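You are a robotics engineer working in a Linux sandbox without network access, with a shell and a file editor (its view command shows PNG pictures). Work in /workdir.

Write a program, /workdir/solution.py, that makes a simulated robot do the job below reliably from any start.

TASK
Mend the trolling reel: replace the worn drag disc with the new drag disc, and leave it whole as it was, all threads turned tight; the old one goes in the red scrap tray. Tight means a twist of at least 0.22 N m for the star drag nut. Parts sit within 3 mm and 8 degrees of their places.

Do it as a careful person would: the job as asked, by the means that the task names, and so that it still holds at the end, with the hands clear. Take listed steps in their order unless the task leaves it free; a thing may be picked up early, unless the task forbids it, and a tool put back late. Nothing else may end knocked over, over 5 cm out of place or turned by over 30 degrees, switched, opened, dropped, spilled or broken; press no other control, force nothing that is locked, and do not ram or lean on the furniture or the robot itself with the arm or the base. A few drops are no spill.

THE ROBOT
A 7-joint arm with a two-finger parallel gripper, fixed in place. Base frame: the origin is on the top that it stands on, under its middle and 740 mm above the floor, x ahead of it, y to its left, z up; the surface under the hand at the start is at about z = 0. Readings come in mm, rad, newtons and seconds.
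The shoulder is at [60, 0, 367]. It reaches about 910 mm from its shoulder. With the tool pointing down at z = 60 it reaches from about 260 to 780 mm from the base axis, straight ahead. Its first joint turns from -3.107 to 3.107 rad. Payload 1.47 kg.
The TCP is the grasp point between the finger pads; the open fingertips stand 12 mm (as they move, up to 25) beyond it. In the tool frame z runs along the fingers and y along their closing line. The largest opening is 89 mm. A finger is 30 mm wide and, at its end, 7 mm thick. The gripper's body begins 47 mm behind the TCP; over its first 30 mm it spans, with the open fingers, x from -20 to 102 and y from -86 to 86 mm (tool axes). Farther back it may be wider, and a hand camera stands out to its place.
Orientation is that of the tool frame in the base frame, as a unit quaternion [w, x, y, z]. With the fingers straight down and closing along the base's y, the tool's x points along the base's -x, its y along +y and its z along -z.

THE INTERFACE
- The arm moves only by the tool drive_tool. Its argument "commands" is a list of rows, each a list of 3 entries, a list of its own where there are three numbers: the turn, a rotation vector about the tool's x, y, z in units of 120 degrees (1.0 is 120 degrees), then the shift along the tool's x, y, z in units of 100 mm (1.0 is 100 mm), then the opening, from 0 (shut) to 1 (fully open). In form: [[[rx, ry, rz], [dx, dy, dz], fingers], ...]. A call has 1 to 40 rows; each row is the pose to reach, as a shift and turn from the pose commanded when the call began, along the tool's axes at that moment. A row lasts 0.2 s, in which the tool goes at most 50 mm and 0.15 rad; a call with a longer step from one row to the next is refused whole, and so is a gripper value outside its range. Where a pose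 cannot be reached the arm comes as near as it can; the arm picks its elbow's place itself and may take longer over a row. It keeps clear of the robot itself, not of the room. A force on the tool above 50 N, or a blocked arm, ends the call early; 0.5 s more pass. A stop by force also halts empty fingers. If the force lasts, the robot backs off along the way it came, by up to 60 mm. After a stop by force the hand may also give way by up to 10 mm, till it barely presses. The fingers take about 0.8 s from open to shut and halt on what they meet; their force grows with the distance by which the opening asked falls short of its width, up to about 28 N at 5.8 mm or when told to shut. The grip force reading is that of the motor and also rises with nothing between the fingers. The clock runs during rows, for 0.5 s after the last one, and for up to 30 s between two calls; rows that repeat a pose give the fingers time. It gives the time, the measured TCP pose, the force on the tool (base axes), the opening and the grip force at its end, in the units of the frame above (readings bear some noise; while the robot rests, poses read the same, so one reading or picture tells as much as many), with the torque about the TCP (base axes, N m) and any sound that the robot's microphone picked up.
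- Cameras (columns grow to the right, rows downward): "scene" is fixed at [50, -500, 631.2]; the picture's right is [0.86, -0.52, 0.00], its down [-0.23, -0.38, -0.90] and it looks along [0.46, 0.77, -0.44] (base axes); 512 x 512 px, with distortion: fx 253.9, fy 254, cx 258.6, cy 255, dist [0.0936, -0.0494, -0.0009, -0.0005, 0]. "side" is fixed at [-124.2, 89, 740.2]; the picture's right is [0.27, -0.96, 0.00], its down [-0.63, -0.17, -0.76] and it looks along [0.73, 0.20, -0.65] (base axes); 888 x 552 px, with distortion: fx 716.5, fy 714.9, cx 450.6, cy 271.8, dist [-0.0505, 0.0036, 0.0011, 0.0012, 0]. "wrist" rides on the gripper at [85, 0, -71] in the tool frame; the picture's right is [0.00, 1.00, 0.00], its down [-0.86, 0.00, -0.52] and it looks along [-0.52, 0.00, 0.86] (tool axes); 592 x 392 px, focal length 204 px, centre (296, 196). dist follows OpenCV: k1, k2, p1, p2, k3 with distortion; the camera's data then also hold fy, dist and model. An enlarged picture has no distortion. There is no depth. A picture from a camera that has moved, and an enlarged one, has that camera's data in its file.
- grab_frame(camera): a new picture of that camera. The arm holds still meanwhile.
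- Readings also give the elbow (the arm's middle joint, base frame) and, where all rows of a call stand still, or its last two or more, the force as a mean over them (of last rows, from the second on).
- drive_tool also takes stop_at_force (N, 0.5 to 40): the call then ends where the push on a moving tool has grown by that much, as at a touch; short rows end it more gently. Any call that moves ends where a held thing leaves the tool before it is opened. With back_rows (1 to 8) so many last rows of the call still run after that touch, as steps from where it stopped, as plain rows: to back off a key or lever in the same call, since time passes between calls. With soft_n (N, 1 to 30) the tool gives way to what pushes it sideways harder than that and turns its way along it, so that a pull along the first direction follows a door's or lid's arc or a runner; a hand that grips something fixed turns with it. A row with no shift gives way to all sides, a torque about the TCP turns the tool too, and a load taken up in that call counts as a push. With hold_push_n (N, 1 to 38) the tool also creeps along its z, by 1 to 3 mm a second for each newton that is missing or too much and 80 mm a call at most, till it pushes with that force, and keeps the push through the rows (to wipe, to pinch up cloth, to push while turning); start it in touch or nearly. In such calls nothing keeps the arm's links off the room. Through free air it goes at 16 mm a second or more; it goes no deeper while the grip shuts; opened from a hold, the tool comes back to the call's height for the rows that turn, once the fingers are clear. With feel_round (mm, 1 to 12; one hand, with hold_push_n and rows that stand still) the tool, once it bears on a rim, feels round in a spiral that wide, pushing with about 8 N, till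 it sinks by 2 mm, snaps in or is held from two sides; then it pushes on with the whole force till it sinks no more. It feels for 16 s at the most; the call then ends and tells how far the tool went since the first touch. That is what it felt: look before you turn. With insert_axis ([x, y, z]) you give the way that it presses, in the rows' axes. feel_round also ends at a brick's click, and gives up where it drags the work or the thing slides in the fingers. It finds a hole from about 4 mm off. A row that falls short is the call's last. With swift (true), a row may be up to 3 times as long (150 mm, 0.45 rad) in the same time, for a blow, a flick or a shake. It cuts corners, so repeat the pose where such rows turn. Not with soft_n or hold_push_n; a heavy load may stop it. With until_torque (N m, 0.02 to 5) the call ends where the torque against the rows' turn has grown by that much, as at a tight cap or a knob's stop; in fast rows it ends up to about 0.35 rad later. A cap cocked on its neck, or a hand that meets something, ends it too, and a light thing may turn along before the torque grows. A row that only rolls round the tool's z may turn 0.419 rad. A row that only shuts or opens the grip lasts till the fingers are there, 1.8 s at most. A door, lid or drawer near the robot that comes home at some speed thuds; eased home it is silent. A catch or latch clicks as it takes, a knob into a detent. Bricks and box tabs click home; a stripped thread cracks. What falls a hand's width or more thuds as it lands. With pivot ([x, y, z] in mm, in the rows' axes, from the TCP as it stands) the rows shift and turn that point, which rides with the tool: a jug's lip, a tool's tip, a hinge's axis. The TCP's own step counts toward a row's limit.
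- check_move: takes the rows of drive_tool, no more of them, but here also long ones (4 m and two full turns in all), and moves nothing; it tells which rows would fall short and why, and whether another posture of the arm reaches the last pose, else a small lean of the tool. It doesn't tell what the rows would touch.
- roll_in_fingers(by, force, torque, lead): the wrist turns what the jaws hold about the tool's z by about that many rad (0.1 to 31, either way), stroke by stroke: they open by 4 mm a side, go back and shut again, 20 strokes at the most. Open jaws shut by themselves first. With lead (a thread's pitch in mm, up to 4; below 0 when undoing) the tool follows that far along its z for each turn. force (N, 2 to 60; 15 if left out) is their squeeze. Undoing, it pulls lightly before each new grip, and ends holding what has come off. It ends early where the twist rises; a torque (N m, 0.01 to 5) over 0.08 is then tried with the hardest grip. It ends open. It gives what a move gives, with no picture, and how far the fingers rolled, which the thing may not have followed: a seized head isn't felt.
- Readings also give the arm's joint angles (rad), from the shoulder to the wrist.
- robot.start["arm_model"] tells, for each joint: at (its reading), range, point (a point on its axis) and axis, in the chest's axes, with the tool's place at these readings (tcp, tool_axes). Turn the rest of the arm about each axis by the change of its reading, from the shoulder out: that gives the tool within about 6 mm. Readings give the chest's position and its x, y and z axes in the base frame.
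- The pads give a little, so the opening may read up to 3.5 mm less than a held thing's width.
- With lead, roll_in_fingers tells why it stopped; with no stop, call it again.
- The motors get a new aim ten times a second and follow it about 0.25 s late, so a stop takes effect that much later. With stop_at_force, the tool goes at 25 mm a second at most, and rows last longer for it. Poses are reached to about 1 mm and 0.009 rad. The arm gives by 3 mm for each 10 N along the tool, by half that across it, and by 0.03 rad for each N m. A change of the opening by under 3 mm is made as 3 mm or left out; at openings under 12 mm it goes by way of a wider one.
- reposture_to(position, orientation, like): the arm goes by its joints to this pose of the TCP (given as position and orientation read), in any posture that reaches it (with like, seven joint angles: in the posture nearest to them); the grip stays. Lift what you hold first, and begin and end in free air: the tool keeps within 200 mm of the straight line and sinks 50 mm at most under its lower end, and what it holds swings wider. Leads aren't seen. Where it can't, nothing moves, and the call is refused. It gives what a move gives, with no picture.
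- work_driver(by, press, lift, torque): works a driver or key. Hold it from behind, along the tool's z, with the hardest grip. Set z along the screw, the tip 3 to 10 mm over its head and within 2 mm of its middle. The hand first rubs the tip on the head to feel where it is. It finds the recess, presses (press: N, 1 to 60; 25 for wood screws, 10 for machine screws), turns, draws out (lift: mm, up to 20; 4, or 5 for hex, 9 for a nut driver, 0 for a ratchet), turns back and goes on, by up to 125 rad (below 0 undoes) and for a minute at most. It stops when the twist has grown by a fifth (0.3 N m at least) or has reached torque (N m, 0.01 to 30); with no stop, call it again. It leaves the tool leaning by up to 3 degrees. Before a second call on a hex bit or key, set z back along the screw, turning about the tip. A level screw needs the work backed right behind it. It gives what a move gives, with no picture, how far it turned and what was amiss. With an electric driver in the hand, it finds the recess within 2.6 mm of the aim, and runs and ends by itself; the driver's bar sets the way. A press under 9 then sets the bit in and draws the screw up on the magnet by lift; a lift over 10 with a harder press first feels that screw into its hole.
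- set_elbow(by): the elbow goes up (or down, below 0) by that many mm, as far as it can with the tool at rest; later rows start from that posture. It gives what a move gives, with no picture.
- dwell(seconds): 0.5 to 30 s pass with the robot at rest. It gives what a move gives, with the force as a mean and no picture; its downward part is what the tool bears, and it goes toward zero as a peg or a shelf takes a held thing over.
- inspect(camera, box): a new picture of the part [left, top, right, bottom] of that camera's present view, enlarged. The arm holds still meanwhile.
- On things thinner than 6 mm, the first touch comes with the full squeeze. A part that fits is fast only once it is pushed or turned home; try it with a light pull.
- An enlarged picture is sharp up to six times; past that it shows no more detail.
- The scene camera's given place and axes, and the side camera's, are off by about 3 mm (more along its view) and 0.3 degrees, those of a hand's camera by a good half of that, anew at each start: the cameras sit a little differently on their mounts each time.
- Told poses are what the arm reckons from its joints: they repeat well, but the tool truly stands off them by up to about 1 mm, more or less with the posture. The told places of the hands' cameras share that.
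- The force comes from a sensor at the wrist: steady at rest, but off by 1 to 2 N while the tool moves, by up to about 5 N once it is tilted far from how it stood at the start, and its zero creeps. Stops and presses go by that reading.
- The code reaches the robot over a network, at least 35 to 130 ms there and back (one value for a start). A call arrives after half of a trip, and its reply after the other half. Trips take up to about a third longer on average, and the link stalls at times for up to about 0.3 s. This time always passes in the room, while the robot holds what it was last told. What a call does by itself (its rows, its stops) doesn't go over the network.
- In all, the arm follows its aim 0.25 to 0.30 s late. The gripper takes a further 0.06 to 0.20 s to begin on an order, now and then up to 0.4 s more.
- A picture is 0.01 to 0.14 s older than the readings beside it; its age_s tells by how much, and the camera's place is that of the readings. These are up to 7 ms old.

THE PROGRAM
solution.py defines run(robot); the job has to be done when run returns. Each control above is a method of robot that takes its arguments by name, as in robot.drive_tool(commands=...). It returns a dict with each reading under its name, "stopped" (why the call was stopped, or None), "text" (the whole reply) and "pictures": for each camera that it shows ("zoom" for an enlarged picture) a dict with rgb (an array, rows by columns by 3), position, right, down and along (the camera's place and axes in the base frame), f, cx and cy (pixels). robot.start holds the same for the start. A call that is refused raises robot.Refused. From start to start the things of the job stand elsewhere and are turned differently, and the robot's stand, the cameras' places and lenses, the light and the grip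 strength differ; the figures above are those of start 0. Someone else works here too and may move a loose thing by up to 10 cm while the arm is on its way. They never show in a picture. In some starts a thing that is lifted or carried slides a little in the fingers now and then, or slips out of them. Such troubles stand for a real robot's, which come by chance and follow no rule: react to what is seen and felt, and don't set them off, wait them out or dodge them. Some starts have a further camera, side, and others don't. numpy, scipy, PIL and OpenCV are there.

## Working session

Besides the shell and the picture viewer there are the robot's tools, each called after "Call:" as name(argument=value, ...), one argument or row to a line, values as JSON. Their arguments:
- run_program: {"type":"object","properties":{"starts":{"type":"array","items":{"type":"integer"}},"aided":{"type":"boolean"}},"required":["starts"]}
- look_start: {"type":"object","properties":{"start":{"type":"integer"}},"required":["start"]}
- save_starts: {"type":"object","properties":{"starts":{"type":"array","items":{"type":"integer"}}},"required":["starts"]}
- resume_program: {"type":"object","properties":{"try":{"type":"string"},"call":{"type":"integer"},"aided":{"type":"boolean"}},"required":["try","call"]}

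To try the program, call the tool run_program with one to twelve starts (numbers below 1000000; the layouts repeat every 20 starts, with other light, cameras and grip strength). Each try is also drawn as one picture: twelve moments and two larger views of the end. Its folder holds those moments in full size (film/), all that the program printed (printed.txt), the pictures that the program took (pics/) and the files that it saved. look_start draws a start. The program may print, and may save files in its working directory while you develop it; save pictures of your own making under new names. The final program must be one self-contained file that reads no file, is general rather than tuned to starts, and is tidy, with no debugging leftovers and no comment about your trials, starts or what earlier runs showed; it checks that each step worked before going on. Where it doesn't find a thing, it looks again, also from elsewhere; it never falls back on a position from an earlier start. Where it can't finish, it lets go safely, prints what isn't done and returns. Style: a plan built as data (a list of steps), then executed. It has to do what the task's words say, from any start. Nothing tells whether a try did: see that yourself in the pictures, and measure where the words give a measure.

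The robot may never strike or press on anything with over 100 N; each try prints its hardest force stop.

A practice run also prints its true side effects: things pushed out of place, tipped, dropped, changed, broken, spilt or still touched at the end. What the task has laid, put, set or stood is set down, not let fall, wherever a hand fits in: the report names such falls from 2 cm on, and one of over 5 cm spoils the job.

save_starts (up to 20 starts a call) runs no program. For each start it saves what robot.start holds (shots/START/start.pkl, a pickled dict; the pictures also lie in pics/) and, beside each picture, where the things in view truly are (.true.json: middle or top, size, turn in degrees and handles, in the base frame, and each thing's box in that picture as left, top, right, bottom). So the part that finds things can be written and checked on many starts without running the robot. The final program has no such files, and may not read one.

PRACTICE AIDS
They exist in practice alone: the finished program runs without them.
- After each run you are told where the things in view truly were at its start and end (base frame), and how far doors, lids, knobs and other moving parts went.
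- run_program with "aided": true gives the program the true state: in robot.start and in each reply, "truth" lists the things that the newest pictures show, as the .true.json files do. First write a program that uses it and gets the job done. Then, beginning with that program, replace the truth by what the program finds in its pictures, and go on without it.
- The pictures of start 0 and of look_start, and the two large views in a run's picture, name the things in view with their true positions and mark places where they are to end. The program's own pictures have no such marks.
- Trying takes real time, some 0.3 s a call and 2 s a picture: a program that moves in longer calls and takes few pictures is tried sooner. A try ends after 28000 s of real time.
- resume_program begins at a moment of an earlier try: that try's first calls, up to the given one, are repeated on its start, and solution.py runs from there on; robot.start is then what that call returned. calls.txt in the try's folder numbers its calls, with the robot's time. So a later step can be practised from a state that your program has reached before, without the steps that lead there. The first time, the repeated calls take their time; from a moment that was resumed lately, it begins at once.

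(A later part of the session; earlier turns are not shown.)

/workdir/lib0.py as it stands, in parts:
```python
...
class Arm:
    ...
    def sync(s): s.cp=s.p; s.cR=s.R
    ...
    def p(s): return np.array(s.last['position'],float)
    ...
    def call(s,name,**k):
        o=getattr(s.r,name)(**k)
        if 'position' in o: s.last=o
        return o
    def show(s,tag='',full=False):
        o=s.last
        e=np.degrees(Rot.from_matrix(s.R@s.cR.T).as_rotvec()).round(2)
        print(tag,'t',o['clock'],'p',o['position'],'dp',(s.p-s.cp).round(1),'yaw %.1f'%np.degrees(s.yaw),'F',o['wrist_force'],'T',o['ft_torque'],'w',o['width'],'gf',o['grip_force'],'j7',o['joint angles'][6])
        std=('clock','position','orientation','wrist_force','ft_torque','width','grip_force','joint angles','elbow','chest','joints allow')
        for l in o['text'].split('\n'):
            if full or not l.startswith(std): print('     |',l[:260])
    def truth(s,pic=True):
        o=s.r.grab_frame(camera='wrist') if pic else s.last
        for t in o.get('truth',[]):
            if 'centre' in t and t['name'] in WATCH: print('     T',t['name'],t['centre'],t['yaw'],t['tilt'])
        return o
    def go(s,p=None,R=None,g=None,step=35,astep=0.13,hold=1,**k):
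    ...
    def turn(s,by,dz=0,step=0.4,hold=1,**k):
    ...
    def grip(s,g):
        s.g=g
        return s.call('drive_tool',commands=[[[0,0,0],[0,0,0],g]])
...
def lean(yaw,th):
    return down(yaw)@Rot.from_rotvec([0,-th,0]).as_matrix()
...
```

Call:
resume_program(
  try="runs/008_start5",
  call=120,
  aided=true,
)

```text
start 5: the program ran to its end; ended at 441 s after 57 calls; force stops 0; side effects: reel worn is still touched; picture: runs/009_start5/film.png
truly, at the start (base frame, mm): new drag disc middle [558.0, 307.0, 17.0], turned -8.0 degrees; reel spool middle [380.0, 285.0, 63.0], turned 0.0 degrees; pressure ring middle [380.0, 285.0, 82.0], turned 0.0 degrees; spacer sleeve middle [380.0, 285.0, 93.0], turned 0.0 degrees; star drag nut middle [380.0, 285.0, 107.0], turned 0.0 degrees; spindle cap middle [380.0, 285.0, 127.0], turned 0.0 degrees; red scrap tray inside top [561.0, 131.0, 4.0], turned 27.0 degrees; red scrap tray middle [561.0, 131.0, 11.0], turned 27.0 degrees
truly, at the end (base frame, mm): new drag disc middle [558.0, 307.0, 17.0], turned -8.0 degrees; reel spool middle [471.0, -60.0, 23.0], turned 0.0 degrees; pressure ring middle [410.0, 30.0, 4.0], turned 0.0 degrees; spacer sleeve middle [331.0, 49.0, 7.0], turned 0.0 degrees; star drag nut middle [400.0, 110.0, 7.0], turned 59.0 degrees; spindle cap middle [330.0, 119.0, 8.0], turned 0.0 degrees; worn drag disc middle [380.0, 283.0, 136.0], turned 0.0 degrees; red scrap tray inside top [561.0, 131.0, 4.0], turned 27.0 degrees; peg stand middle [558.0, 307.0, 12.0], turned -8.0 degrees; leaflet middle [447.0, 506.0, 133.0], turned -7.0 degrees; red scrap tray middle [561.0, 131.0, 11.0], turned 27.0 degrees
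0.2, -0.2] T [0.0, 0.07, 0.03] w 48.0  t 377.5
  step G [1.000e-01 8.000e-01 1.005e+02] F [0.1, -0.7, 0.3] T [-0.02, 0.04, 0.01] w 48.0 stopped in row 12: t t 380.4
     T worn drag disc [380.0, 286.0, 136.0] 0.0 1
  over 0 -1 G [ -0.3  -0.2 136.2] F [0.2, 0.0, 0.1] T [-0.03, 0.04, 0.01] w 48.0  t 383.9
  in G [ 1.000e-01 -9.000e-01  1.203e+02] F [0.5, -0.2, 0.0] T [0.0, 0.08, 0.02] w 48.0  t 386.9
  step G [-0.1 -0.8 90. ] F [0.3, 0.1, -0.1] T [-0.02, 0.04, 0.01] w 48.0  t 390.7
     T worn drag disc [380.0, 285.0, 136.0] 0.0 1
  over 2 0 G [  1.3   0.6 136.2] F [0.2, -0.1, -0.4] T [0.02, 0.03, -0.01] w 48.0  t 394.5
  in G [1.800e+00 1.000e-01 1.296e+02] F [0.1, -0.3, 0.5] T [-0.01, 0.07, 0.02] w 48.0 stopped in row 8: th t 396.6
     T worn drag disc [382.0, 286.0, 135.0] 0.0 1
  over -2 0 G [ -1.7   0.  135.6] F [0.2, -0.4, -0.1] T [0.04, 0.03, -0.01] w 48.0  t 398.9
  in G [ -1.5   0.2 120.1] F [0.8, 0.0, -0.5] T [0.0, 0.04, 0.01] w 48.0  t 401.9
  step G [-0.6 -0.2 90.1] F [3.6, -0.7, 1.2] T [-0.03, -0.01, 0.03] w 48.0  t 405.7
     T worn drag disc [379.0, 285.0, 135.0] 0.0 2
  over 0 2 G [1.000e-01 1.800e+00 1.354e+02] F [0.6, -0.2, -0.2] T [0.02, 0.08, 0.02] w 48.0  t 409.5
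  in G [-1.000e-01  2.000e+00  1.295e+02] F [0.5, -0.1, 0.4] T [-0.04, 0.04, 0.01] w 48.0 stopped in row 6: th t 411.4
     T worn drag disc [380.0, 286.0, 136.0] 0.0 2
  over 0 -2 G [  0.5  -1.5 135.9] F [0.3, -0.1, -0.4] T [0.02, 0.04, 0.03] w 48.0  t 413.6
  in G [  0.5  -1.5 119.7] F [0.5, 0.2, -0.1] T [-0.04, 0.06, 0.03] w 48.0  t 416.6
  step G [-0.3 -0.7 90.5] F [0.2, 2.7, 0.8] T [0.03, 0.02, 0.02] w 48.0  t 420.4
     T worn drag disc [380.0, 285.0, 135.0] 0.0 2
  over 3 0 G [  3.1   0.4 136.2] F [0.4, 0.0, -0.4] T [0.0, 0.06, 0.03] w 48.0  t 424.2
  in G [  2.9   0.2 130.3] F [0.2, -0.4, 0.4] T [0.01, 0.07, 0.03] w 48.0 stopped in row 6: th t 426.1
     T worn drag disc [382.0, 285.0, 136.0] 0.0 2
  over 0 3 G [  1.    3.3 135.8] F [0.3, -0.1, 0.0] T [-0.01, 0.05, 0.02] w 48.0  t 428.4
  in G [  0.5   3.2 130.4] F [0.6, -0.2, 0.3] T [0.01, 0.07, 0.04] w 48.0 stopped in row 6: th t 430.2
     T worn drag disc [380.0, 287.0, 136.0] 0.0 2
  over 0 -3 G [ -0.4  -2.5 136. ] F [0.4, -0.3, -0.3] T [0.04, 0.06, 0.02] w 48.0  t 432.4
  in G [ -0.5  -1.8 120.1] F [0.7, 2.3, 0.6] T [0.12, 0.02, 0.01] w 48.0  t 435.4
  step G [ 1.00e-01 -1.60e+00  1.01e+02] F [0.6, 2.8, 1.3] T [0.04, 0.05, 0.03] w 48.0 stopped in row 12: t t 438.4
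     T worn drag disc [380.0, 283.0, 136.0] 0.0 2
```

```bash
cd /workdir; cut -c1-150 $(ls -d runs/* | tail -1)/printed.txt
```

```text
  over 0 0 G [ -0.2   0.6 136.2] F [0.5, 0.0, 0.1] T [-0.03, 0.08, 0.04] w 48.0  t 343.7
  in G [2.000e-01 1.000e-01 1.202e+02] F [0.5, -0.2, 0.0] T [0.0, 0.07, 0.03] w 48.0  t 346.7
  step G [-0.3 -0.1 90.5] F [0.7, 0.0, 0.1] T [-0.03, 0.09, 0.04] w 48.0  t 350.5
     T worn drag disc [380.0, 286.0, 136.0] 0.0 1
  over 1 0 G [  0.8   0.5 135.9] F [0.4, 0.0, 0.1] T [-0.04, 0.04, 0.01] w 48.0  t 354.3
  in G [  0.6   0.  120. ] F [0.6, -0.2, 0.0] T [0.01, 0.07, 0.03] w 48.0  t 357.3
  step G [  0.9   0.2 100.3] F [0.1, -0.3, 0.4] T [0.0, 0.05, 0.02] w 48.0 stopped in row 12: t t 360.4
     T worn drag disc [381.0, 286.0, 136.0] 0.0 1
  over -1 0 G [-7.000e-01 -1.000e-01  1.355e+02] F [0.5, 0.0, -0.2] T [-0.01, 0.08, 0.03] w 48.0  t 363.8
  in G [ -0.6   0.3 120.4] F [0.3, 0.0, 0.1] T [-0.03, 0.06, 0.0] w 48.0  t 366.8
  step G [-0.4 -0.3 90.4] F [2.9, -1.1, 1.1] T [-0.01, 0.0, 0.01] w 48.0  t 370.6
     T worn drag disc [380.0, 286.0, 135.0] 0.0 1
  over 0 1 G [1.000e-01 1.700e+00 1.355e+02] F [0.4, 0.0, -0.3] T [0.0, 0.06, 0.01] w 48.0  t 374.5
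  in G [  0.2   1.4 120.1] F [0.5, -0.2, -0.2] T [0.0, 0.07, 0.03] w 48.0  t 377.5
  step G [1.000e-01 8.000e-01 1.005e+02] F [0.1, -0.7, 0.3] T [-0.02, 0.04, 0.01] w 48.0 stopped in row 12: t t 380.4
     T worn drag disc [380.0, 286.0, 136.0] 0.0 1
  over 0 -1 G [ -0.3  -0.2 136.2] F [0.2, 0.0, 0.1] T [-0.03, 0.04, 0.01] w 48.0  t 383.9
  in G [ 1.000e-01 -9.000e-01  1.203e+02] F [0.5, -0.2, 0.0] T [0.0, 0.08, 0.02] w 48.0  t 386.9
  step G [-0.1 -0.8 90. ] F [0.3, 0.1, -0.1] T [-0.02, 0.04, 0.01] w 48.0  t 390.7
     T worn drag disc [380.0, 285.0, 136.0] 0.0 1
  over 2 0 G [  1.3   0.6 136.2] F [0.2, -0.1, -0.4] T [0.02, 0.03, -0.01] w 48.0  t 394.5
  in G [1.800e+00 1.000e-01 1.296e+02] F [0.1, -0.3, 0.5] T [-0.01, 0.07, 0.02] w 48.0 stopped in row 8: th t 396.6
     T worn drag disc [382.0, 286.0, 135.0] 0.0 1
  over -2 0 G [ -1.7   0.  135.6] F [0.2, -0.4, -0.1] T [0.04, 0.03, -0.01] w 48.0  t 398.9
  in G [ -1.5   0.2 120.1] F [0.8, 0.0, -0.5] T [0.0, 0.04, 0.01] w 48.0  t 401.9
  step G [-0.6 -0.2 90.1] F [3.6, -0.7, 1.2] T [-0.03, -0.01, 0.03] w 48.0  t 405.7
     T worn drag disc [379.0, 285.0, 135.0] 0.0 2
  over 0 2 G [1.000e-01 1.800e+00 1.354e+02] F [0.6, -0.2, -0.2] T [0.02, 0.08, 0.02] w 48.0  t 409.5
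  in G [-1.000e-01  2.000e+00  1.295e+02] F [0.5, -0.1, 0.4] T [-0.04, 0.04, 0.01] w 48.0 stopped in row 6: th t 411.4
     T worn drag disc [380.0, 286.0, 136.0] 0.0 2
  over 0 -2 G [  0.5  -1.5 135.9] F [0.3, -0.1, -0.4] T [0.02, 0.04, 0.03] w 48.0  t 413.6
  in G [  0.5  -1.5 119.7] F [0.5, 0.2, -0.1] T [-0.04, 0.06, 0.03] w 48.0  t 416.6
  step G [-0.3 -0.7 90.5] F [0.2, 2.7, 0.8] T [0.03, 0.02, 0.02] w 48.0  t 420.4
     T worn drag disc [380.0, 285.0, 135.0] 0.0 2
  over 3 0 G [  3.1   0.4 136.2] F [0.4, 0.0, -0.4] T [0.0, 0.06, 0.03] w 48.0  t 424.2
  in G [  2.9   0.2 130.3] F [0.2, -0.4, 0.4] T [0.01, 0.07, 0.03] w 48.0 stopped in row 6: th t 426.1
     T worn drag disc [382.0, 285.0, 136.0] 0.0 2
  over 0 3 G [  1.    3.3 135.8] F [0.3, -0.1, 0.0] T [-0.01, 0.05, 0.02] w 48.0  t 428.4
  in G [  0.5   3.2 130.4] F [0.6, -0.2, 0.3] T [0.01, 0.07, 0.04] w 48.0 stopped in row 6: th t 430.2
     T worn drag disc [380.0, 287.0, 136.0] 0.0 2
  over 0 -3 G [ -0.4  -2.5 136. ] F [0.4, -0.3, -0.3] T [0.04, 0.06, 0.02] w 48.0  t 432.4
  in G [ -0.5  -1.8 120.1] F [0.7, 2.3, 0.6] T [0.12, 0.02, 0.01] w 48.0  t 435.4
  step G [ 1.00e-01 -1.60e+00  1.01e+02] F [0.6, 2.8, 1.3] T [0.04, 0.05, 0.03] w 48.0 stopped in row 12: t t 438.4
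     T worn drag disc [380.0, 283.0, 136.0] 0.0 2
```

```bash
cd /workdir; cat >> lib0.py <<'E'
np.set_printoptions(suppress=True)
E
cat > tail.py <<'E'
def run(robot):
    a=Arm(robot); X,Y=380,285; a.g=0
    th=np.radians(30); yaw=np.radians(-90)
    R=lean(yaw,th)
    G=np.array([5,0,17.2])
    at=lambda z,dx=0,dy=0: np.array([X+dx,Y+dy,z])-R@G
    def sh(t):
        o=a.last; print(t,'G',(a.p+a.R@G-[X,Y,0]).round(1),'F',o['wrist_force'],'T',o['ft_torque'],'w',o['width'],(o['stopped'] or '')[:20],'t',o['clock'])
    a.go(at(140),R)
    for dx,dy in ((3,0),(0,3),(-2,-3)):
        a.go(at(136,dx,dy),R); sh('  over %s %s'%(dx,dy))
        a.go(at(120,dx,dy),R,step=1.5,stop_at_force=4); sh('  in')
        for k in range(3):
            a.call('drive_tool',commands=[[[0,0,0],[0,0,0],0]]*3,hold_push_n=6,feel_round=4 if k==0 else 2,insert_axis=list(a.R.T@[0,0,-1])); a.sync(); sh('  feel'); a.show()
            if (a.p+a.R@G)[2]<40: break
        a.truth()
        a.go(a.cp+[0,0,100],R,step=5,stop_at_force=15); sh('  up'); a.truth()
E
cat lib0.py tail.py > solution.py
```

```text
(no output)
```

Call:
resume_program(
  try="runs/008_start5",
  call=120,
  aided=true,
)

```text
start 5: the program ran to its end; ended at 439 s after 22 calls; force stops 0; side effects: reel worn is still touched; picture: runs/010_start5/film.png
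truly, at the start (base frame, mm): new drag disc middle [558.0, 307.0, 17.0], turned -8.0 degrees; reel spool middle [380.0, 285.0, 63.0], turned 0.0 degrees; pressure ring middle [380.0, 285.0, 82.0], turned 0.0 degrees; spacer sleeve middle [380.0, 285.0, 93.0], turned 0.0 degrees; star drag nut middle [380.0, 285.0, 107.0], turned 0.0 degrees; spindle cap middle [380.0, 285.0, 127.0], turned 0.0 degrees; red scrap tray inside top [561.0, 131.0, 4.0], turned 27.0 degrees; red scrap tray middle [561.0, 131.0, 11.0], turned 27.0 degrees
truly, at the end (base frame, mm): new drag disc middle [558.0, 307.0, 17.0], turned -8.0 degrees; reel spool middle [471.0, -60.0, 23.0], turned 0.0 degrees; pressure ring middle [410.0, 30.0, 4.0], turned 0.0 degrees; spacer sleeve middle [331.0, 49.0, 7.0], turned 0.0 degrees; star drag nut middle [400.0, 110.0, 7.0], turned 59.0 degrees; spindle cap middle [330.0, 119.0, 8.0], turned 0.0 degrees; worn drag disc middle [379.0, 285.0, 137.0], turned 0.0 degrees; red scrap tray inside top [561.0, 131.0, 4.0], turned 27.0 degrees; peg stand middle [558.0, 307.0, 12.0], turned -8.0 degrees; leaflet middle [447.0, 506.0, 133.0], turned -7.0 degrees; red scrap tray middle [561.0, 131.0, 11.0], turned 27.0 degrees
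[380.5, 280.3, 54.9] dp [0. 0. 0.] yaw -90.8 F [-6.4, 1.5, 5.9] T [0.04, 0.09, 0.04] w 48.0 gf 27.8 j7 0.709
     | mean force: [0.49, -0.54, 5.53]
     | the tool went since the first touch: [0.5, -0.4, -0.1]
     T worn drag disc [381.0, 285.0, 37.0] -1.0 1
  up G [  4.4  -2.3 136. ] F [0.3, -0.2, -0.3] T [0.03, 0.04, 0.01] w 48.0  t 377.8
     T worn drag disc [384.0, 283.0, 136.0] -1.0 1
  over 0 3 G [  3.4   1.4 134.9] F [0.4, -0.3, -0.1] T [0.02, 0.04, 0.01] w 48.0  t 378.9
  in G [  3.4   1.3 130.7] F [0.5, 0.1, 0.5] T [-0.04, 0.08, 0.02] w 48.0 stopped in row 5: th t 380.4
  feel G [-0.6 -0.4 58.3] F [0.9, -0.5, -0.3] T [0.01, 0.09, 0.03] w 48.0  t 390.0
 t 390.0 p [379.5, 280.3, 75.7] dp [0. 0. 0.] yaw -91.3 F [0.9, -0.5, -0.3] T [0.01, 0.09, 0.03] w 48.0 gf 27.6 j7 0.773
     | mean force: [0.03, -0.02, 1.61]
     | the tool went since the first touch: [-3.8, -1.6, -72.3]
  feel G [ 0.6 -0.1 37.5] F [-2.0, 2.4, 4.0] T [0.13, 0.04, 0.06] w 48.0  t 409.0
 t 409.0 p [380.3, 280.4, 54.8] dp [0. 0. 0.] yaw -93.2 F [-2.0, 2.4, 4.0] T [0.13, 0.04, 0.06] w 48.0 gf 27.4 j7 0.737
     | mean force: [1.24, -1.29, 5.14]
     | the tool went since the first touch: [0.0, -0.4, -0.3]
     T worn drag disc [381.0, 285.0, 37.0] -4.0 0
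  up G [  1.1  -2.9 135.8] F [0.3, -0.6, -0.2] T [0.06, 0.05, 0.0] w 48.0  t 413.9
     T worn drag disc [381.0, 282.0, 136.0] 1.0 1
  over -2 -3 G [ -1.2  -5.  134.3] F [0.9, -0.1, -0.1] T [-0.01, 0.12, 0.05] w 48.0  t 414.9
  in G [ -0.3  -5.3 130.6] F [0.8, -0.1, 0.3] T [-0.01, 0.09, 0.05] w 48.0 stopped in row 5: th t 416.6
  feel G [-0.2 -0.3 51.5] F [0.6, 0.0, 0.0] T [-0.02, 0.09, 0.04] w 48.0  t 427.0
 t 427.0 p [379.7, 280.3, 68.9] dp [0. 0. 0.] yaw -88.7 F [0.6, 0.0, 0.0] T [-0.02, 0.09, 0.04] w 48.0 gf 27.3 j7 0.73
     | mean force: [0.63, 0.14, 1.38]
     | the tool went since the first touch: [0.2, 4.6, -79.0]
  feel G [-0.5 -0.5 37.2] F [1.1, 0.1, 0.9] T [0.01, 0.1, 0.04] w 48.0 stopped in row 3: it t 434.1
 t 434.1 p [379.3, 280.1, 54.6] dp [0. 0. 0.] yaw -89.1 F [1.1, 0.1, 0.9] T [0.01, 0.1, 0.04] w 48.0 gf 27.1 j7 0.703
     | mean force: [0.43, -0.9, 4.52]
     | the tool went since the first touch: [-1.1, -0.2, 0.1]
     | stopped in row 3: it sank and bears again, or is held from two sides; the commanded pose is now the measured one
     T worn drag disc [380.0, 285.0, 37.0] 0.0 0
  up G [ -0.9  -0.1 136.9] F [0.3, -0.2, -0.5] T [0.04, 0.04, 0.02] w 48.0  t 439.1
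     T worn drag disc [379.0, 285.0, 137.0] 0.0 1
```

```bash
cd /workdir; grep -v "^ t" $(ls -d runs/* | tail -1)/printed.txt | cut -c1-250 | head -24
```

```text
  over 3 0 G [  2.7   0.4 136.3] F [0.6, 0.0, 0.0] T [-0.03, 0.08, 0.04] w 48.0  t 343.7
  in G [  2.9   0.  130.2] F [0.2, -0.4, 0.6] T [-0.01, 0.09, 0.03] w 48.0 stopped in row 6: th t 345.5
  feel G [-0.5 -0.4 55.4] F [0.3, 0.0, 0.1] T [-0.03, 0.05, 0.02] w 48.0  t 354.3
     | mean force: [0.01, -0.04, 1.08]
     | the tool went since the first touch: [-2.9, -0.4, -75.1]
  feel G [ 0.3 -0.2 37.6] F [-6.4, 1.5, 5.9] T [0.04, 0.09, 0.04] w 48.0  t 372.9
     | mean force: [0.49, -0.54, 5.53]
     | the tool went since the first touch: [0.5, -0.4, -0.1]
     T worn drag disc [381.0, 285.0, 37.0] -1.0 1
  up G [  4.4  -2.3 136. ] F [0.3, -0.2, -0.3] T [0.03, 0.04, 0.01] w 48.0  t 377.8
     T worn drag disc [384.0, 283.0, 136.0] -1.0 1
  over 0 3 G [  3.4   1.4 134.9] F [0.4, -0.3, -0.1] T [0.02, 0.04, 0.01] w 48.0  t 378.9
  in G [  3.4   1.3 130.7] F [0.5, 0.1, 0.5] T [-0.04, 0.08, 0.02] w 48.0 stopped in row 5: th t 380.4
  feel G [-0.6 -0.4 58.3] F [0.9, -0.5, -0.3] T [0.01, 0.09, 0.03] w 48.0  t 390.0
     | mean force: [0.03, -0.02, 1.61]
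     | the tool went since the first touch: [-3.8, -1.6, -72.3]
  feel G [ 0.6 -0.1 37.5] F [-2.0, 2.4, 4.0] T [0.13, 0.04, 0.06] w 48.0  t 409.0
     | mean force: [1.24, -1.29, 5.14]
     | the tool went since the first touch: [0.0, -0.4, -0.3]
     T worn drag disc [381.0, 285.0, 37.0] -4.0 0
  up G [  1.1  -2.9 135.8] F [0.3, -0.6, -0.2] T [0.06, 0.05, 0.0] w 48.0  t 413.9
     T worn drag disc [381.0, 282.0, 136.0] 1.0 1
  over -2 -3 G [ -1.2  -5.  134.3] F [0.9, -0.1, -0.1] T [-0.01, 0.12, 0.05] w 48.0  t 414.9
  in G [ -0.3  -5.3 130.6] F [0.8, -0.1, 0.3] T [-0.01, 0.09, 0.05] w 48.0 stopped in row 5: th t 416.6
```

```bash
cd /workdir; cat > tail.py <<'E'
WATCH=['star drag nut']
def run(robot):
    a=Arm(robot); X,Y=380,285; a.g=0
    def sh(t):
        o=a.last; ex=[l for l in o['text'].split('\n') if l.startswith(('heard','the tool went'))]
        print(t,'p',(a.p-[X,Y,0]).round(1),'yaw %.1f'%np.degrees(a.yaw),'F',o['wrist_force'],'Tz',o['ft_torque'][2],'w',o['width'],(o['stopped'] or '')[:50],'t',o['clock'],ex)
    sh('start')
    for i in range(5): a.turn(np.radians(4)); sh('undo')
    a.turn(np.radians(30)); sh('undo')
    a.turn(np.radians(-30)); sh('do')
    for i in range(12):
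        a.turn(np.radians(-4)); sh('do')
        if abs(a.last['ft_torque'][2])>0.45: break
    a.truth()
    # own strokes
    a.turn(np.radians(120),dz=1.25/3); sh('undo')
    for k in range(8):
        a.grip(56/89); a.turn(np.radians(-240)); a.grip(0); sh(' grip')
        a.turn(np.radians(240),dz=1.25*2/3); sh('undo')
    a.truth()
E
cat lib0.py tail.py > solution.py
```

```text
(no output)
```

Call:
resume_program(
  try="runs/006_start5",
  call=23,
  aided=true,
)

```text
start 5: the program ran to its end; ended at 131 s after 54 calls; force stops 0; side effects: reel star is still touched; picture: runs/011_start5/film.png
truly, at the start (base frame, mm): new drag disc middle [558.0, 307.0, 17.0], turned -8.0 degrees; reel spool middle [380.0, 285.0, 63.0], turned 0.0 degrees; pressure ring middle [380.0, 285.0, 82.0], turned 0.0 degrees; spacer sleeve middle [380.0, 285.0, 93.0], turned 0.0 degrees; star drag nut middle [380.0, 285.0, 107.0], turned 0.0 degrees; spindle cap middle [380.0, 285.0, 127.0], turned 0.0 degrees; red scrap tray inside top [561.0, 131.0, 4.0], turned 27.0 degrees; red scrap tray middle [561.0, 131.0, 11.0], turned 27.0 degrees
truly, at the end (base frame, mm): new drag disc middle [558.0, 307.0, 17.0], turned -8.0 degrees; reel spool middle [380.0, 285.0, 63.0], turned 0.0 degrees; pressure ring middle [380.0, 285.0, 82.0], turned 0.0 degrees; spacer sleeve middle [380.0, 285.0, 93.0], turned 0.0 degrees; star drag nut middle [380.0, 285.0, 114.0], turned -146.0 degrees; spindle cap middle [330.0, 119.0, 8.0], turned 0.0 degrees; red scrap tray inside top [561.0, 131.0, 4.0], turned 27.0 degrees; peg stand middle [558.0, 307.0, 12.0], turned -8.0 degrees; leaflet middle [447.0, 506.0, 133.0], turned -7.0 degrees; red scrap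 tray middle [561.0, 131.0, 11.0], turned 27.0 degrees
42.0  t 40.5 []
do p [ -0.8  -0.3 125.6] yaw 16.2 F [-1.3, -4.4, 1.1] Tz 0.05 w 42.0  t 41.5 []
do p [ -0.8  -0.3 125.6] yaw 12.3 F [-1.0, -4.2, 0.3] Tz 0.09 w 42.0  t 42.5 []
do p [ -0.8  -0.2 125.6] yaw 8.3 F [-0.8, -4.4, 0.6] Tz 0.08 w 42.0  t 43.5 []
do p [ -0.8  -0.2 125.6] yaw 4.5 F [-1.5, -3.6, 2.0] Tz 0.15 w 42.0  t 44.5 []
do p [ -0.7  -0.1 125.5] yaw 0.5 F [-0.2, -2.7, 0.4] Tz 0.2 w 42.0  t 45.5 []
do p [ -0.8  -0.1 125.5] yaw -3.6 F [1.2, -3.0, -0.4] Tz 0.15 w 42.0  t 46.5 []
do p [ -0.7   0.  125.4] yaw -7.6 F [0.2, -5.3, -0.1] Tz 0.06 w 42.0  t 47.6 []
do p [ -0.7   0.1 125.3] yaw -11.4 F [-0.2, -3.5, 0.1] Tz 0.22 w 42.0  t 48.6 []
do p [ -0.7   0.1 125.2] yaw -15.5 F [-0.4, -3.6, 0.3] Tz 0.2 w 42.0  t 49.8 []
do p [ -0.7   0.1 125.2] yaw -19.3 F [-0.6, -5.3, 0.0] Tz 0.27 w 42.0  t 50.8 []
do p [ -0.6   0.2 125.1] yaw -23.0 F [0.8, -3.5, 0.2] Tz 0.43 w 42.0  t 52.0 []
do p [ -0.5   0.2 125.1] yaw -27.0 F [-2.3, -6.5, -0.5] Tz 0.51 w 42.4  t 53.0 []
     T star drag nut [380.0, 285.0, 107.0] -26.0 0
undo p [ -0.1  -0.8 125.3] yaw 91.8 F [0.4, -3.9, -0.1] Tz -0.02 w 42.0  t 55.0 []
 grip p [  0.    0.  126.4] yaw -148.1 F [1.4, -3.4, 0.2] Tz 0.0 w 42.0  t 61.0 []
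undo p [  0.   -0.4 127.2] yaw 92.3 F [2.1, -3.8, 0.2] Tz -0.02 w 42.0  t 64.0 []
 grip p [  0.4  -0.1 127.1] yaw -148.0 F [3.1, -0.7, 0.0] Tz 0.01 w 42.4  t 70.3 []
undo p [ -0.2  -0.6 128. ] yaw 92.1 F [2.5, -3.1, -0.3] Tz -0.02 w 42.4  t 73.4 []
 grip p [  0.   -0.2 128.4] yaw -148.2 F [1.5, -2.8, -0.3] Tz -0.03 w 42.4  t 79.8 []
undo p [  0.   -0.2 129.2] yaw 92.1 F [1.1, -4.1, 2.3] Tz -0.03 w 42.4  t 82.8 []
 grip p [  0.3  -0.1 129.3] yaw -148.2 F [2.0, -1.8, 2.1] Tz 0.01 w 42.4  t 89.1 []
undo p [  0.2  -0.9 130. ] yaw 92.4 F [1.5, -3.6, 2.5] Tz -0.03 w 42.4  t 92.1 []
 grip p [  0.2   0.  129.6] yaw -148.2 F [2.9, -0.9, -0.1] Tz 0.0 w 42.4  t 98.5 []
undo p [  0.   -0.4 130.8] yaw 92.1 F [2.8, -3.7, 0.2] Tz -0.02 w 42.4  t 101.5 []
 grip p [ -0.5  -0.5 129.3] yaw -148.2 F [1.1, -2.8, 0.3] Tz 0.04 w 42.4  t 108.7 []
undo p [ -0.2   0.4 130.4] yaw 92.1 F [3.4, -1.6, -0.4] Tz -0.03 w 42.4  t 111.7 []
 grip p [  0.5   0.1 131.5] yaw -148.0 F [1.4, -1.7, 2.8] Tz 0.01 w 42.4  t 118.5 []
undo p [ -0.1  -0.6 132.3] yaw 91.9 F [1.2, -4.0, 2.8] Tz -0.03 w 42.4  t 121.5 []
 grip p [  0.4   0.1 132.5] yaw -148.0 F [2.0, -1.6, 2.3] Tz 0.02 w 42.4  t 127.9 []
undo p [  0.   -0.8 133.3] yaw 91.8 F [1.9, -3.1, 3.2] Tz -0.03 w 42.4  t 130.9 []
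     T star drag nut [380.0, 285.0, 114.0] -146.0 0
```

```bash
cd /workdir; cat $(ls -d runs/* | tail -1)/printed.txt | cut -c1-250 | head -24
```

```text
start p [ -0.7  -0.1 125.2] yaw -0.1 F [-0.5, -3.5, 1.8] Tz 0.12 w 42.0  t 33.1 []
undo p [ -0.7  -0.2 125.2] yaw 4.0 F [-2.1, -3.2, 2.6] Tz -0.04 w 42.0  t 34.1 []
undo p [ -0.7  -0.2 125.2] yaw 7.7 F [-0.4, -2.8, 1.1] Tz -0.1 w 42.0  t 35.1 []
undo p [ -0.7  -0.3 125.2] yaw 11.8 F [-0.5, -3.1, 0.2] Tz -0.09 w 42.0  t 36.1 []
undo p [ -0.7  -0.3 125.2] yaw 16.0 F [-0.8, -3.5, 0.6] Tz -0.04 w 42.0  t 37.1 []
undo p [ -0.7  -0.4 125.2] yaw 20.0 F [-0.9, -3.5, 0.5] Tz -0.04 w 42.0  t 38.1 []
undo p [ -0.6  -0.7 125.7] yaw 49.9 F [-1.3, -4.3, 0.3] Tz -0.02 w 42.0  t 39.3 []
do p [ -0.7  -0.4 125.6] yaw 20.4 F [-0.3, -3.1, 0.1] Tz 0.04 w 42.0  t 40.5 []
do p [ -0.8  -0.3 125.6] yaw 16.2 F [-1.3, -4.4, 1.1] Tz 0.05 w 42.0  t 41.5 []
do p [ -0.8  -0.3 125.6] yaw 12.3 F [-1.0, -4.2, 0.3] Tz 0.09 w 42.0  t 42.5 []
do p [ -0.8  -0.2 125.6] yaw 8.3 F [-0.8, -4.4, 0.6] Tz 0.08 w 42.0  t 43.5 []
do p [ -0.8  -0.2 125.6] yaw 4.5 F [-1.5, -3.6, 2.0] Tz 0.15 w 42.0  t 44.5 []
do p [ -0.7  -0.1 125.5] yaw 0.5 F [-0.2, -2.7, 0.4] Tz 0.2 w 42.0  t 45.5 []
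do p [ -0.8  -0.1 125.5] yaw -3.6 F [1.2, -3.0, -0.4] Tz 0.15 w 42.0  t 46.5 []
do p [ -0.7   0.  125.4] yaw -7.6 F [0.2, -5.3, -0.1] Tz 0.06 w 42.0  t 47.6 []
do p [ -0.7   0.1 125.3] yaw -11.4 F [-0.2, -3.5, 0.1] Tz 0.22 w 42.0  t 48.6 []
do p [ -0.7   0.1 125.2] yaw -15.5 F [-0.4, -3.6, 0.3] Tz 0.2 w 42.0  t 49.8 []
do p [ -0.7   0.1 125.2] yaw -19.3 F [-0.6, -5.3, 0.0] Tz 0.27 w 42.0  t 50.8 []
do p [ -0.6   0.2 125.1] yaw -23.0 F [0.8, -3.5, 0.2] Tz 0.43 w 42.0  t 52.0 []
do p [ -0.5   0.2 125.1] yaw -27.0 F [-2.3, -6.5, -0.5] Tz 0.51 w 42.4  t 53.0 []
     T star drag nut [380.0, 285.0, 107.0] -26.0 0
undo p [ -0.1  -0.8 125.3] yaw 91.8 F [0.4, -3.9, -0.1] Tz -0.02 w 42.0  t 55.0 []
 grip p [  0.    0.  126.4] yaw -148.1 F [1.4, -3.4, 0.2] Tz 0.0 w 42.0  t 61.0 []
undo p [  0.   -0.4 127.2] yaw 92.3 F [2.1, -3.8, 0.2] Tz -0.02 w 42.0  t 64.0 []
```

```bash
cd /workdir; tail -3 runs/011_start5/calls.txt; cat > tail.py <<'E'
WATCH=['star drag nut']
def run(robot):
    a=Arm(robot); X,Y=380,285; a.g=0
    def sh(t):
        o=a.last; ex=[l for l in o['text'].split('\n') if l.startswith(('heard','the tool went','mean'))]
        print(t,'p',(a.p-[X,Y,0]).round(1),'yaw %.1f'%np.degrees(a.yaw),'F',o['wrist_force'],'Tz',o['ft_torque'][2],'w',o['width'],(o['stopped'] or '')[:70],'t',o['clock'],ex)
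    sh('start')
    a.go(a.cp+[0,0,25],step=3,stop_at_force=8); sh('up'); a.truth()
    for dx,dy in ((0,0),(0,-1),(1.5,1.5)):
        a.go([X+dx,Y+dy,152]); sh('over')
        a.go([X+dx,Y+dy,128],step=2,stop_at_force=4); sh('down')
        if dx<1: a.go([X,Y,152],step=5)
    if a.p[2]>136:
        a.call('drive_tool',commands=[[[0,0,0],[0,0,0],0]]*3,hold_push_n=5,feel_round=3); a.sync(); sh('feel')
    a.truth()
    for k in range(11):
        a.turn(np.radians(-240),hold_push_n=4,until_torque=0.15); sh('do')
        a.sync(); a.truth()
        if a.last['stopped']: break
        a.grip(56/89); a.turn(np.radians(240)); a.grip(0); sh(' grip')
    for i in range(5):
        a.turn(np.radians(-30),step=0.03,until_torque=0.15); sh('do'); a.truth()
E
cat lib0.py tail.py > solution.py
```

```text
75 127.9 s drive_tool
76 130.9 s drive_tool
77 131.0 s grab_frame
```

Call:
resume_program(
  try="runs/011_start5",
  call=76,
  aided=true,
)

```text
start 5: the program ran to its end; ended at 231 s after 63 calls; force stops 1, the hardest at 50 N; side effects: reel star is still touched; picture: runs/012_start5/film.png
truly, at the start (base frame, mm): new drag disc middle [558.0, 307.0, 17.0], turned -8.0 degrees; reel spool middle [380.0, 285.0, 63.0], turned 0.0 degrees; pressure ring middle [380.0, 285.0, 82.0], turned 0.0 degrees; spacer sleeve middle [380.0, 285.0, 93.0], turned 0.0 degrees; star drag nut middle [380.0, 285.0, 107.0], turned 0.0 degrees; spindle cap middle [380.0, 285.0, 127.0], turned 0.0 degrees; red scrap tray inside top [561.0, 131.0, 4.0], turned 27.0 degrees; red scrap tray middle [561.0, 131.0, 11.0], turned 27.0 degrees
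truly, at the end (base frame, mm): new drag disc middle [558.0, 307.0, 17.0], turned -8.0 degrees; reel spool middle [380.0, 285.0, 63.0], turned 0.0 degrees; pressure ring middle [380.0, 285.0, 82.0], turned 0.0 degrees; spacer sleeve middle [380.0, 285.0, 93.0], turned 0.0 degrees; star drag nut middle [380.0, 285.0, 107.0], turned -3.0 degrees; spindle cap middle [330.0, 119.0, 8.0], turned 0.0 degrees; red scrap tray inside top [561.0, 131.0, 4.0], turned 27.0 degrees; peg stand middle [558.0, 307.0, 12.0], turned -8.0 degrees; leaflet middle [447.0, 506.0, 133.0], turned -7.0 degrees; red scrap tray middle [561.0, 131.0, 11.0], turned 27.0 degrees
2.6 ['mean force: [-1.74, 0.03, 0.37]']
do p [ -1.2  -1.  130.6] yaw -148.1 F [-6.3, -4.8, 4.1] Tz 0.02 w 42.0  t 175.8 []
     T star drag nut [380.0, 285.0, 111.0] -28.0 0
 grip p [  0.1   1.4 131.4] yaw 91.6 F [-2.8, -0.1, 0.4] Tz 0.02 w 42.0  t 182.3 ['mean force: [-2.03, -0.06, 0.24]']
do p [ -1.4  -1.  130.6] yaw -148.3 F [-6.6, -4.9, 2.1] Tz 0.0 w 42.0  t 185.5 []
     T star drag nut [380.0, 285.0, 110.0] 92.0 0
 grip p [  0.2   2.3 131.1] yaw 91.9 F [-2.6, 0.5, 0.6] Tz -0.03 w 42.0  t 191.9 ['mean force: [-1.55, 0.34, 0.55]']
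do p [ -1.7  -1.2 130. ] yaw -148.5 F [-5.9, -6.9, 4.9] Tz -0.01 w 42.0  t 196.5 []
     T star drag nut [380.0, 285.0, 109.0] -149.0 0
 grip p [  0.    1.6 130.5] yaw 91.6 F [-2.4, 0.3, 0.6] Tz -0.03 w 42.0  t 202.9 ['mean force: [-1.49, 0.06, 0.5]']
do p [ -1.2  -1.1 129.4] yaw -148.3 F [-5.0, -3.9, 1.2] Tz 0.03 w 42.0  t 206.6 []
     T star drag nut [380.0, 285.0, 108.0] -29.0 0
 grip p [ -0.2   1.8 130.3] yaw 91.8 F [-2.6, 0.1, 0.5] Tz -0.03 w 42.0  t 213.0 ['mean force: [-1.74, -0.14, 0.37]']
do p [ -1.2  -1.1 129.2] yaw -148.4 F [-5.6, -4.6, 3.7] Tz 0.02 w 42.0  t 217.1 []
     T star drag nut [380.0, 285.0, 107.0] 91.0 0
 grip p [  0.3   1.7 129.8] yaw 91.8 F [-2.6, 0.4, 0.3] Tz -0.03 w 42.0  t 223.8 ['mean force: [-1.42, 0.24, 0.36]']
do p [  1.8  -0.1 129.1] yaw 0.3 F [-0.2, 0.5, -0.2] Tz -0.08 w 42.0 stopped in row 6: the torque grew by the amount asked; the commanded p t 225.6 []
     T star drag nut [380.0, 285.0, 107.0] 0.0 0
do p [  1.8  -0.2 129.1] yaw -0.2 F [0.0, 0.7, -0.4] Tz -0.01 w 42.0 stopped in row 3: the torque grew by the amount asked; the commanded p t 226.7 []
     T star drag nut [380.0, 285.0, 107.0] 0.0 0
do p [  1.8  -0.2 129.1] yaw -1.1 F [0.3, -0.5, -0.2] Tz -0.07 w 42.0 stopped in row 3: the torque grew by the amount asked; the commanded p t 227.7 []
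     T star drag nut [380.0, 285.0, 107.0] -1.0 0
do p [  1.8  -0.2 129.1] yaw -1.6 F [1.1, 0.3, -0.1] Tz -0.17 w 42.0 stopped in row 2: the torque grew by the amount asked; the commanded p t 228.7 []
     T star drag nut [380.0, 285.0, 107.0] -2.0 0
do p [  1.8  -0.2 129.1] yaw -2.1 F [-1.0, 0.1, 1.1] Tz -0.09 w 42.0 stopped in row 2: the torque grew by the amount asked; the commanded p t 229.7 []
     T star drag nut [380.0, 285.0, 107.0] -2.0 0
do p [  1.8  -0.2 129.1] yaw -2.5 F [0.5, 1.2, -0.2] Tz -0.08 w 42.0 stopped in row 2: the torque grew by the amount asked; the commanded p t 230.7 []
     T star drag nut [380.0, 285.0, 107.0] -3.0 0
```

```bash
cd /workdir; cat $(ls -d runs/* | tail -1)/printed.txt | cut -c1-250 | head -34
```

```text
start p [  0.1  -0.8 133. ] yaw 91.8 F [1.9, -3.1, 3.2] Tz -0.03 w 42.4  t 130.9 []
up p [  0.1  -0.8 133. ] yaw 91.8 F [0.7, -2.4, 1.3] Tz 0.01 w 42.4 stopped in row 3: the force on the tool changed by as much as was aske t 132.1 []
     T star drag nut [380.0, 285.0, 114.0] -146.0 0
over p [  0.1  -0.9 133.1] yaw 91.8 F [18.8, 10.5, -43.6] Tz 0.04 w 42.4  t 133.2 []
down p [  0.2  -1.  133.2] yaw 91.9 F [2.4, -1.9, -0.6] Tz 0.0 w 42.4 stopped in row 5: the force on the tool changed by as much as was aske t 134.7 []
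over p [  0.2  -1.  133.3] yaw 91.8 F [1.7, -1.3, -0.5] Tz 0.0 w 42.4 stopped in row 2: the force on the tool passed its limit at 50 N (the  t 137.3 []
down p [  0.2  -1.1 133.3] yaw 91.8 F [0.9, -1.0, -0.1] Tz 0.02 w 42.4 stopped in row 3: the force on the tool changed by as much as was aske t 138.5 []
over p [  0.   -1.3 134. ] yaw 91.8 F [14.9, 8.1, -40.1] Tz 0.03 w 42.4  t 141.1 []
down p [  0.1  -1.3 134. ] yaw 91.8 F [2.4, -1.4, -1.2] Tz -0.01 w 42.4 stopped in row 7: the force on the tool changed by as much as was aske t 143.1 []
     T star drag nut [380.0, 285.0, 114.0] -147.0 0
do p [  0.8   0.3 132.8] yaw -148.3 F [-1.0, -3.8, 4.0] Tz 0.03 w 42.4  t 146.4 []
     T star drag nut [380.0, 285.0, 113.0] -28.0 0
 grip p [  0.    1.9 132. ] yaw 91.8 F [-2.4, 0.3, 0.7] Tz -0.04 w 42.0  t 152.8 ['mean force: [-1.48, 0.13, 0.41]']
do p [ -1.1  -0.9 130.9] yaw -148.3 F [-5.2, -5.6, 2.0] Tz 0.02 w 42.0  t 156.5 []
     T star drag nut [380.0, 285.0, 112.0] 92.0 0
 grip p [  0.3   1.5 131.8] yaw 91.8 F [-2.9, 0.4, 0.6] Tz -0.03 w 42.0  t 162.9 ['mean force: [-1.83, 0.19, 0.35]']
do p [ -1.3  -1.1 130.8] yaw -148.1 F [-4.9, -3.4, 0.9] Tz 0.02 w 42.0  t 166.1 []
     T star drag nut [380.0, 285.0, 111.0] -148.0 0
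 grip p [  0.2   1.6 131.4] yaw 91.9 F [-2.5, 0.3, 0.4] Tz -0.03 w 42.0  t 172.6 ['mean force: [-1.74, 0.03, 0.37]']
do p [ -1.2  -1.  130.6] yaw -148.1 F [-6.3, -4.8, 4.1] Tz 0.02 w 42.0  t 175.8 []
     T star drag nut [380.0, 285.0, 111.0] -28.0 0
 grip p [  0.1   1.4 131.4] yaw 91.6 F [-2.8, -0.1, 0.4] Tz 0.02 w 42.0  t 182.3 ['mean force: [-2.03, -0.06, 0.24]']
do p [ -1.4  -1.  130.6] yaw -148.3 F [-6.6, -4.9, 2.1] Tz 0.0 w 42.0  t 185.5 []
     T star drag nut [380.0, 285.0, 110.0] 92.0 0
 grip p [  0.2   2.3 131.1] yaw 91.9 F [-2.6, 0.5, 0.6] Tz -0.03 w 42.0  t 191.9 ['mean force: [-1.55, 0.34, 0.55]']
do p [ -1.7  -1.2 130. ] yaw -148.5 F [-5.9, -6.9, 4.9] Tz -0.01 w 42.0  t 196.5 []
     T star drag nut [380.0, 285.0, 109.0] -149.0 0
 grip p [  0.    1.6 130.5] yaw 91.6 F [-2.4, 0.3, 0.6] Tz -0.03 w 42.0  t 202.9 ['mean force: [-1.49, 0.06, 0.5]']
do p [ -1.2  -1.1 129.4] yaw -148.3 F [-5.0, -3.9, 1.2] Tz 0.03 w 42.0  t 206.6 []
     T star drag nut [380.0, 285.0, 108.0] -29.0 0
 grip p [ -0.2   1.8 130.3] yaw 91.8 F [-2.6, 0.1, 0.5] Tz -0.03 w 42.0  t 213.0 ['mean force: [-1.74, -0.14, 0.37]']
do p [ -1.2  -1.1 129.2] yaw -148.4 F [-5.6, -4.6, 3.7] Tz 0.02 w 42.0  t 217.1 []
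     T star drag nut [380.0, 285.0, 107.0] 91.0 0
 grip p [  0.3   1.7 129.8] yaw 91.8 F [-2.6, 0.4, 0.3] Tz -0.03 w 42.0  t 223.8 ['mean force: [-1.42, 0.24, 0.36]']
```

```bash
cd /workdir; tail -3 runs/012_start5/calls.txt; cat > tail.py <<'E'
WATCH=['star drag nut']
def run(robot):
    a=Arm(robot); X,Y=380,285; a.g=0
    def sh(t):
        o=a.last; ex=[l for l in o['text'].split('\n') if l.startswith(('heard','the tool went'))]
        print(t,'p',(a.p-[X,Y,0]).round(1),'yaw %.1f'%np.degrees(a.yaw),'F',o['wrist_force'],'Tz',o['ft_torque'][2],'w',o['width'],(o['stopped'] or '')[:170],'t',o['clock'],ex)
    sh('start'); print(a.last.keys())
    for tq in (0.1,0.15,0.22,0.3,0.4,0.5,0.7,0.9,1.2):
        if tq==0.1: a.turn(np.radians(50))
        a.turn(np.radians(3)); 
        a.turn(np.radians(-60),step=0.04,until_torque=tq); sh('do %s'%tq)
    a.truth()
    o=robot.check_move(commands=[[[0,0,0],[0,0,-1],0],[[0,-0.25,0],[6,0,-1],0]]); print(o)
    o=robot.check_move(commands=[[[0,0,0],[0,0,-1],0]]); print(o)
E
cat lib0.py tail.py > solution.py
```

```text
137 229.7 s grab_frame
138 230.7 s drive_tool
139 230.7 s grab_frame
```

Call:
resume_program(
  try="runs/006_start5",
  call=23,
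  aided=true,
)

```text
start 5: the program ran to its end; ended at 77 s after 22 calls; force stops 0; side effects: reel star is still touched; picture: runs/013_start5/film.png
truly, at the start (base frame, mm): new drag disc middle [558.0, 307.0, 17.0], turned -8.0 degrees; reel spool middle [380.0, 285.0, 63.0], turned 0.0 degrees; pressure ring middle [380.0, 285.0, 82.0], turned 0.0 degrees; spacer sleeve middle [380.0, 285.0, 93.0], turned 0.0 degrees; star drag nut middle [380.0, 285.0, 107.0], turned 0.0 degrees; spindle cap middle [380.0, 285.0, 127.0], turned 0.0 degrees; red scrap tray inside top [561.0, 131.0, 4.0], turned 27.0 degrees; red scrap tray middle [561.0, 131.0, 11.0], turned 27.0 degrees
truly, at the end (base frame, mm): new drag disc middle [558.0, 307.0, 17.0], turned -8.0 degrees; reel spool middle [380.0, 285.0, 63.0], turned 0.0 degrees; pressure ring middle [380.0, 285.0, 82.0], turned 0.0 degrees; spacer sleeve middle [380.0, 285.0, 93.0], turned -1.0 degrees; star drag nut middle [380.0, 285.0, 107.0], turned -47.0 degrees; spindle cap middle [330.0, 119.0, 8.0], turned 0.0 degrees; red scrap tray inside top [561.0, 131.0, 4.0], turned 27.0 degrees; peg stand middle [558.0, 307.0, 12.0], turned -8.0 degrees; leaflet middle [447.0, 506.0, 133.0], turned -7.0 degrees; red scrap tray middle [561.0, 131.0, 11.0], turned 27.0 degrees
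 'centre': [380.0, 285.0, 82.0], 'size': [32.0, 30.0, 8.0], 'yaw': 0.0, 'tilt': 0, 'foot_top_z': [78.0, 86.0]}, {'name': 'spacer sleeve', 'centre': [380.0, 285.0, 93.0], 'size': [20.0, 20.0, 14.0], 'yaw': -1.0, 'tilt': 0, 'foot_top_z': [86.0, 100.0]}, {'name': 'star drag nut', 'centre': [380.0, 285.0, 107.0], 'size': [44.0, 42.0, 14.0], 'yaw': -47.0, 'tilt': 0, 'foot_top_z': [100.0, 114.0]}, {'name': 'spindle cap', 'centre': [330.0, 119.0, 8.0], 'size': [16.0, 16.0, 16.0], 'yaw': 0.0, 'tilt': 0, 'foot_top_z': [0.0, 16.0]}, {'name': 'red scrap tray inside', 'top': [561.0, 131.0, 4.0], 'size': [94.0, 74.0], 'yaw': 27.0}, {'name': 'peg stand', 'centre': [558.0, 307.0, 12.0], 'size': [68.0, 68.0, 24.0], 'yaw': -8.0, 'tilt': 0, 'foot_top_z': [0.0, 24.0]}, {'name': 'leaflet', 'centre': [447.0, 506.0, 133.0], 'size': [420.0, 193.0, 265.0], 'yaw': -7.0, 'tilt': 0, 'foot_top_z': [0.0, 265.0]}, {'name': 'red scrap tray', 'centre': [561.0, 131.0, 11.0], 'size': [110.0, 90.0, 22.0], 'yaw': 27.0, 'tilt': 0, 'foot_top_z': [0.0, 22.0]}], 'pictures': {}}
{'stopped': None, 'text': 'every row is in reach', 'every row is in reach': '', 'truth': [{'name': 'new drag disc', 'centre': [558.0, 307.0, 17.0], 'size': [48.0, 46.0, 6.0], 'yaw': -8.0, 'tilt': 0, 'foot_top_z': [14.0, 20.0]}, {'name': 'reel spool', 'centre': [380.0, 285.0, 63.0], 'size': [100.0, 100.0, 46.0], 'yaw': 0.0, 'tilt': 0, 'foot_top_z': [40.0, 86.0]}, {'name': 'pressure ring', 'centre': [380.0, 285.0, 82.0], 'size': [32.0, 30.0, 8.0], 'yaw': 0.0, 'tilt': 0, 'foot_top_z': [78.0, 86.0]}, {'name': 'spacer sleeve', 'centre': [380.0, 285.0, 93.0], 'size': [20.0, 20.0, 14.0], 'yaw': -1.0, 'tilt': 0, 'foot_top_z': [86.0, 100.0]}, {'name': 'star drag nut', 'centre': [380.0, 285.0, 107.0], 'size': [44.0, 42.0, 14.0], 'yaw': -47.0, 'tilt':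 0, 'foot_top_z': [100.0, 114.0]}, {'name': 'spindle cap', 'centre': [330.0, 119.0, 8.0], 'size': [16.0, 16.0, 16.0], 'yaw': 0.0, 'tilt': 0, 'foot_top_z': [0.0, 16.0]}, {'name': 'red scrap tray inside', 'top': [561.0, 131.0, 4.0], 'size': [94.0, 74.0], 'yaw': 27.0}, {'name': 'peg stand', 'centre': [558.0, 307.0, 12.0], 'size': [68.0, 68.0, 24.0], 'yaw': -8.0, 'tilt': 0, 'foot_top_z': [0.0, 24.0]}, {'name': 'leaflet', 'centre': [447.0, 506.0, 133.0], 'size': [420.0, 193.0, 265.0], 'yaw': -7.0, 'tilt': 0, 'foot_top_z': [0.0, 265.0]}, {'name': 'red scrap tray', 'centre': [561.0, 131.0, 11.0], 'size': [110.0, 90.0, 22.0], 'yaw': 27.0, 'tilt': 0, 'foot_top_z': [0.0, 22.0]}], 'pictures': {}}
```

```bash
cd /workdir; cat $(ls -d runs/* | tail -1)/printed.txt | cut -c1-450 | head -7
```

```text
start p [ -0.7  -0.1 125.2] yaw -0.1 F [-0.5, -3.5, 1.8] Tz 0.12 w 42.0  t 33.1 []
dict_keys(['stopped', 'text', 'clock', 'position', 'orientation', 'wrist_force', 'mean force', 'ft_torque', 'width', 'grip_force', 'joint angles', 'elbow', "joints allow a turn about the tool's z of", 'chest position', 'chest axes', 'truth', 'pictures', 'arm_model'])
do 0.1 p [ -0.9  -0.2 125.8] yaw 10.4 F [0.0, -1.3, -0.1] Tz -0.1 w 42.0 stopped in row 20: the torque grew by the amount asked; the commanded pose is now the measured one t 41.5 []
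do 0.15 p [ -0.9  -0.2 125.8] yaw 5.6 F [-1.0, 0.2, -0.3] Tz -0.06 w 42.0 stopped in row 5: the torque grew by the amount asked; the commanded pose is now the measured one t 44.8 []
do 0.22 p [ -1.    0.  125.3] yaw -3.7 F [2.0, 2.3, -0.2] Tz 0.08 w 42.0 stopped in row 7: the torque grew by the amount asked; the commanded pose is now the measured one t 49.3 []
do 0.3 p [ -0.9   0.2 124.9] yaw -12.6 F [-2.5, -2.3, 2.1] Tz -0.31 w 42.0 stopped in row 7: the torque grew by the amount asked; the commanded pose is now the measured one t 53.3 []
do 0.4 p [ -0.7  -0.2 124.6] yaw -14.5 F [-2.2, -1.2, 3.6] Tz -0.28 w 42.0 stopped in row 4: the torque grew by the amount asked; the commanded pose is now the measured one t 55.9 []
```

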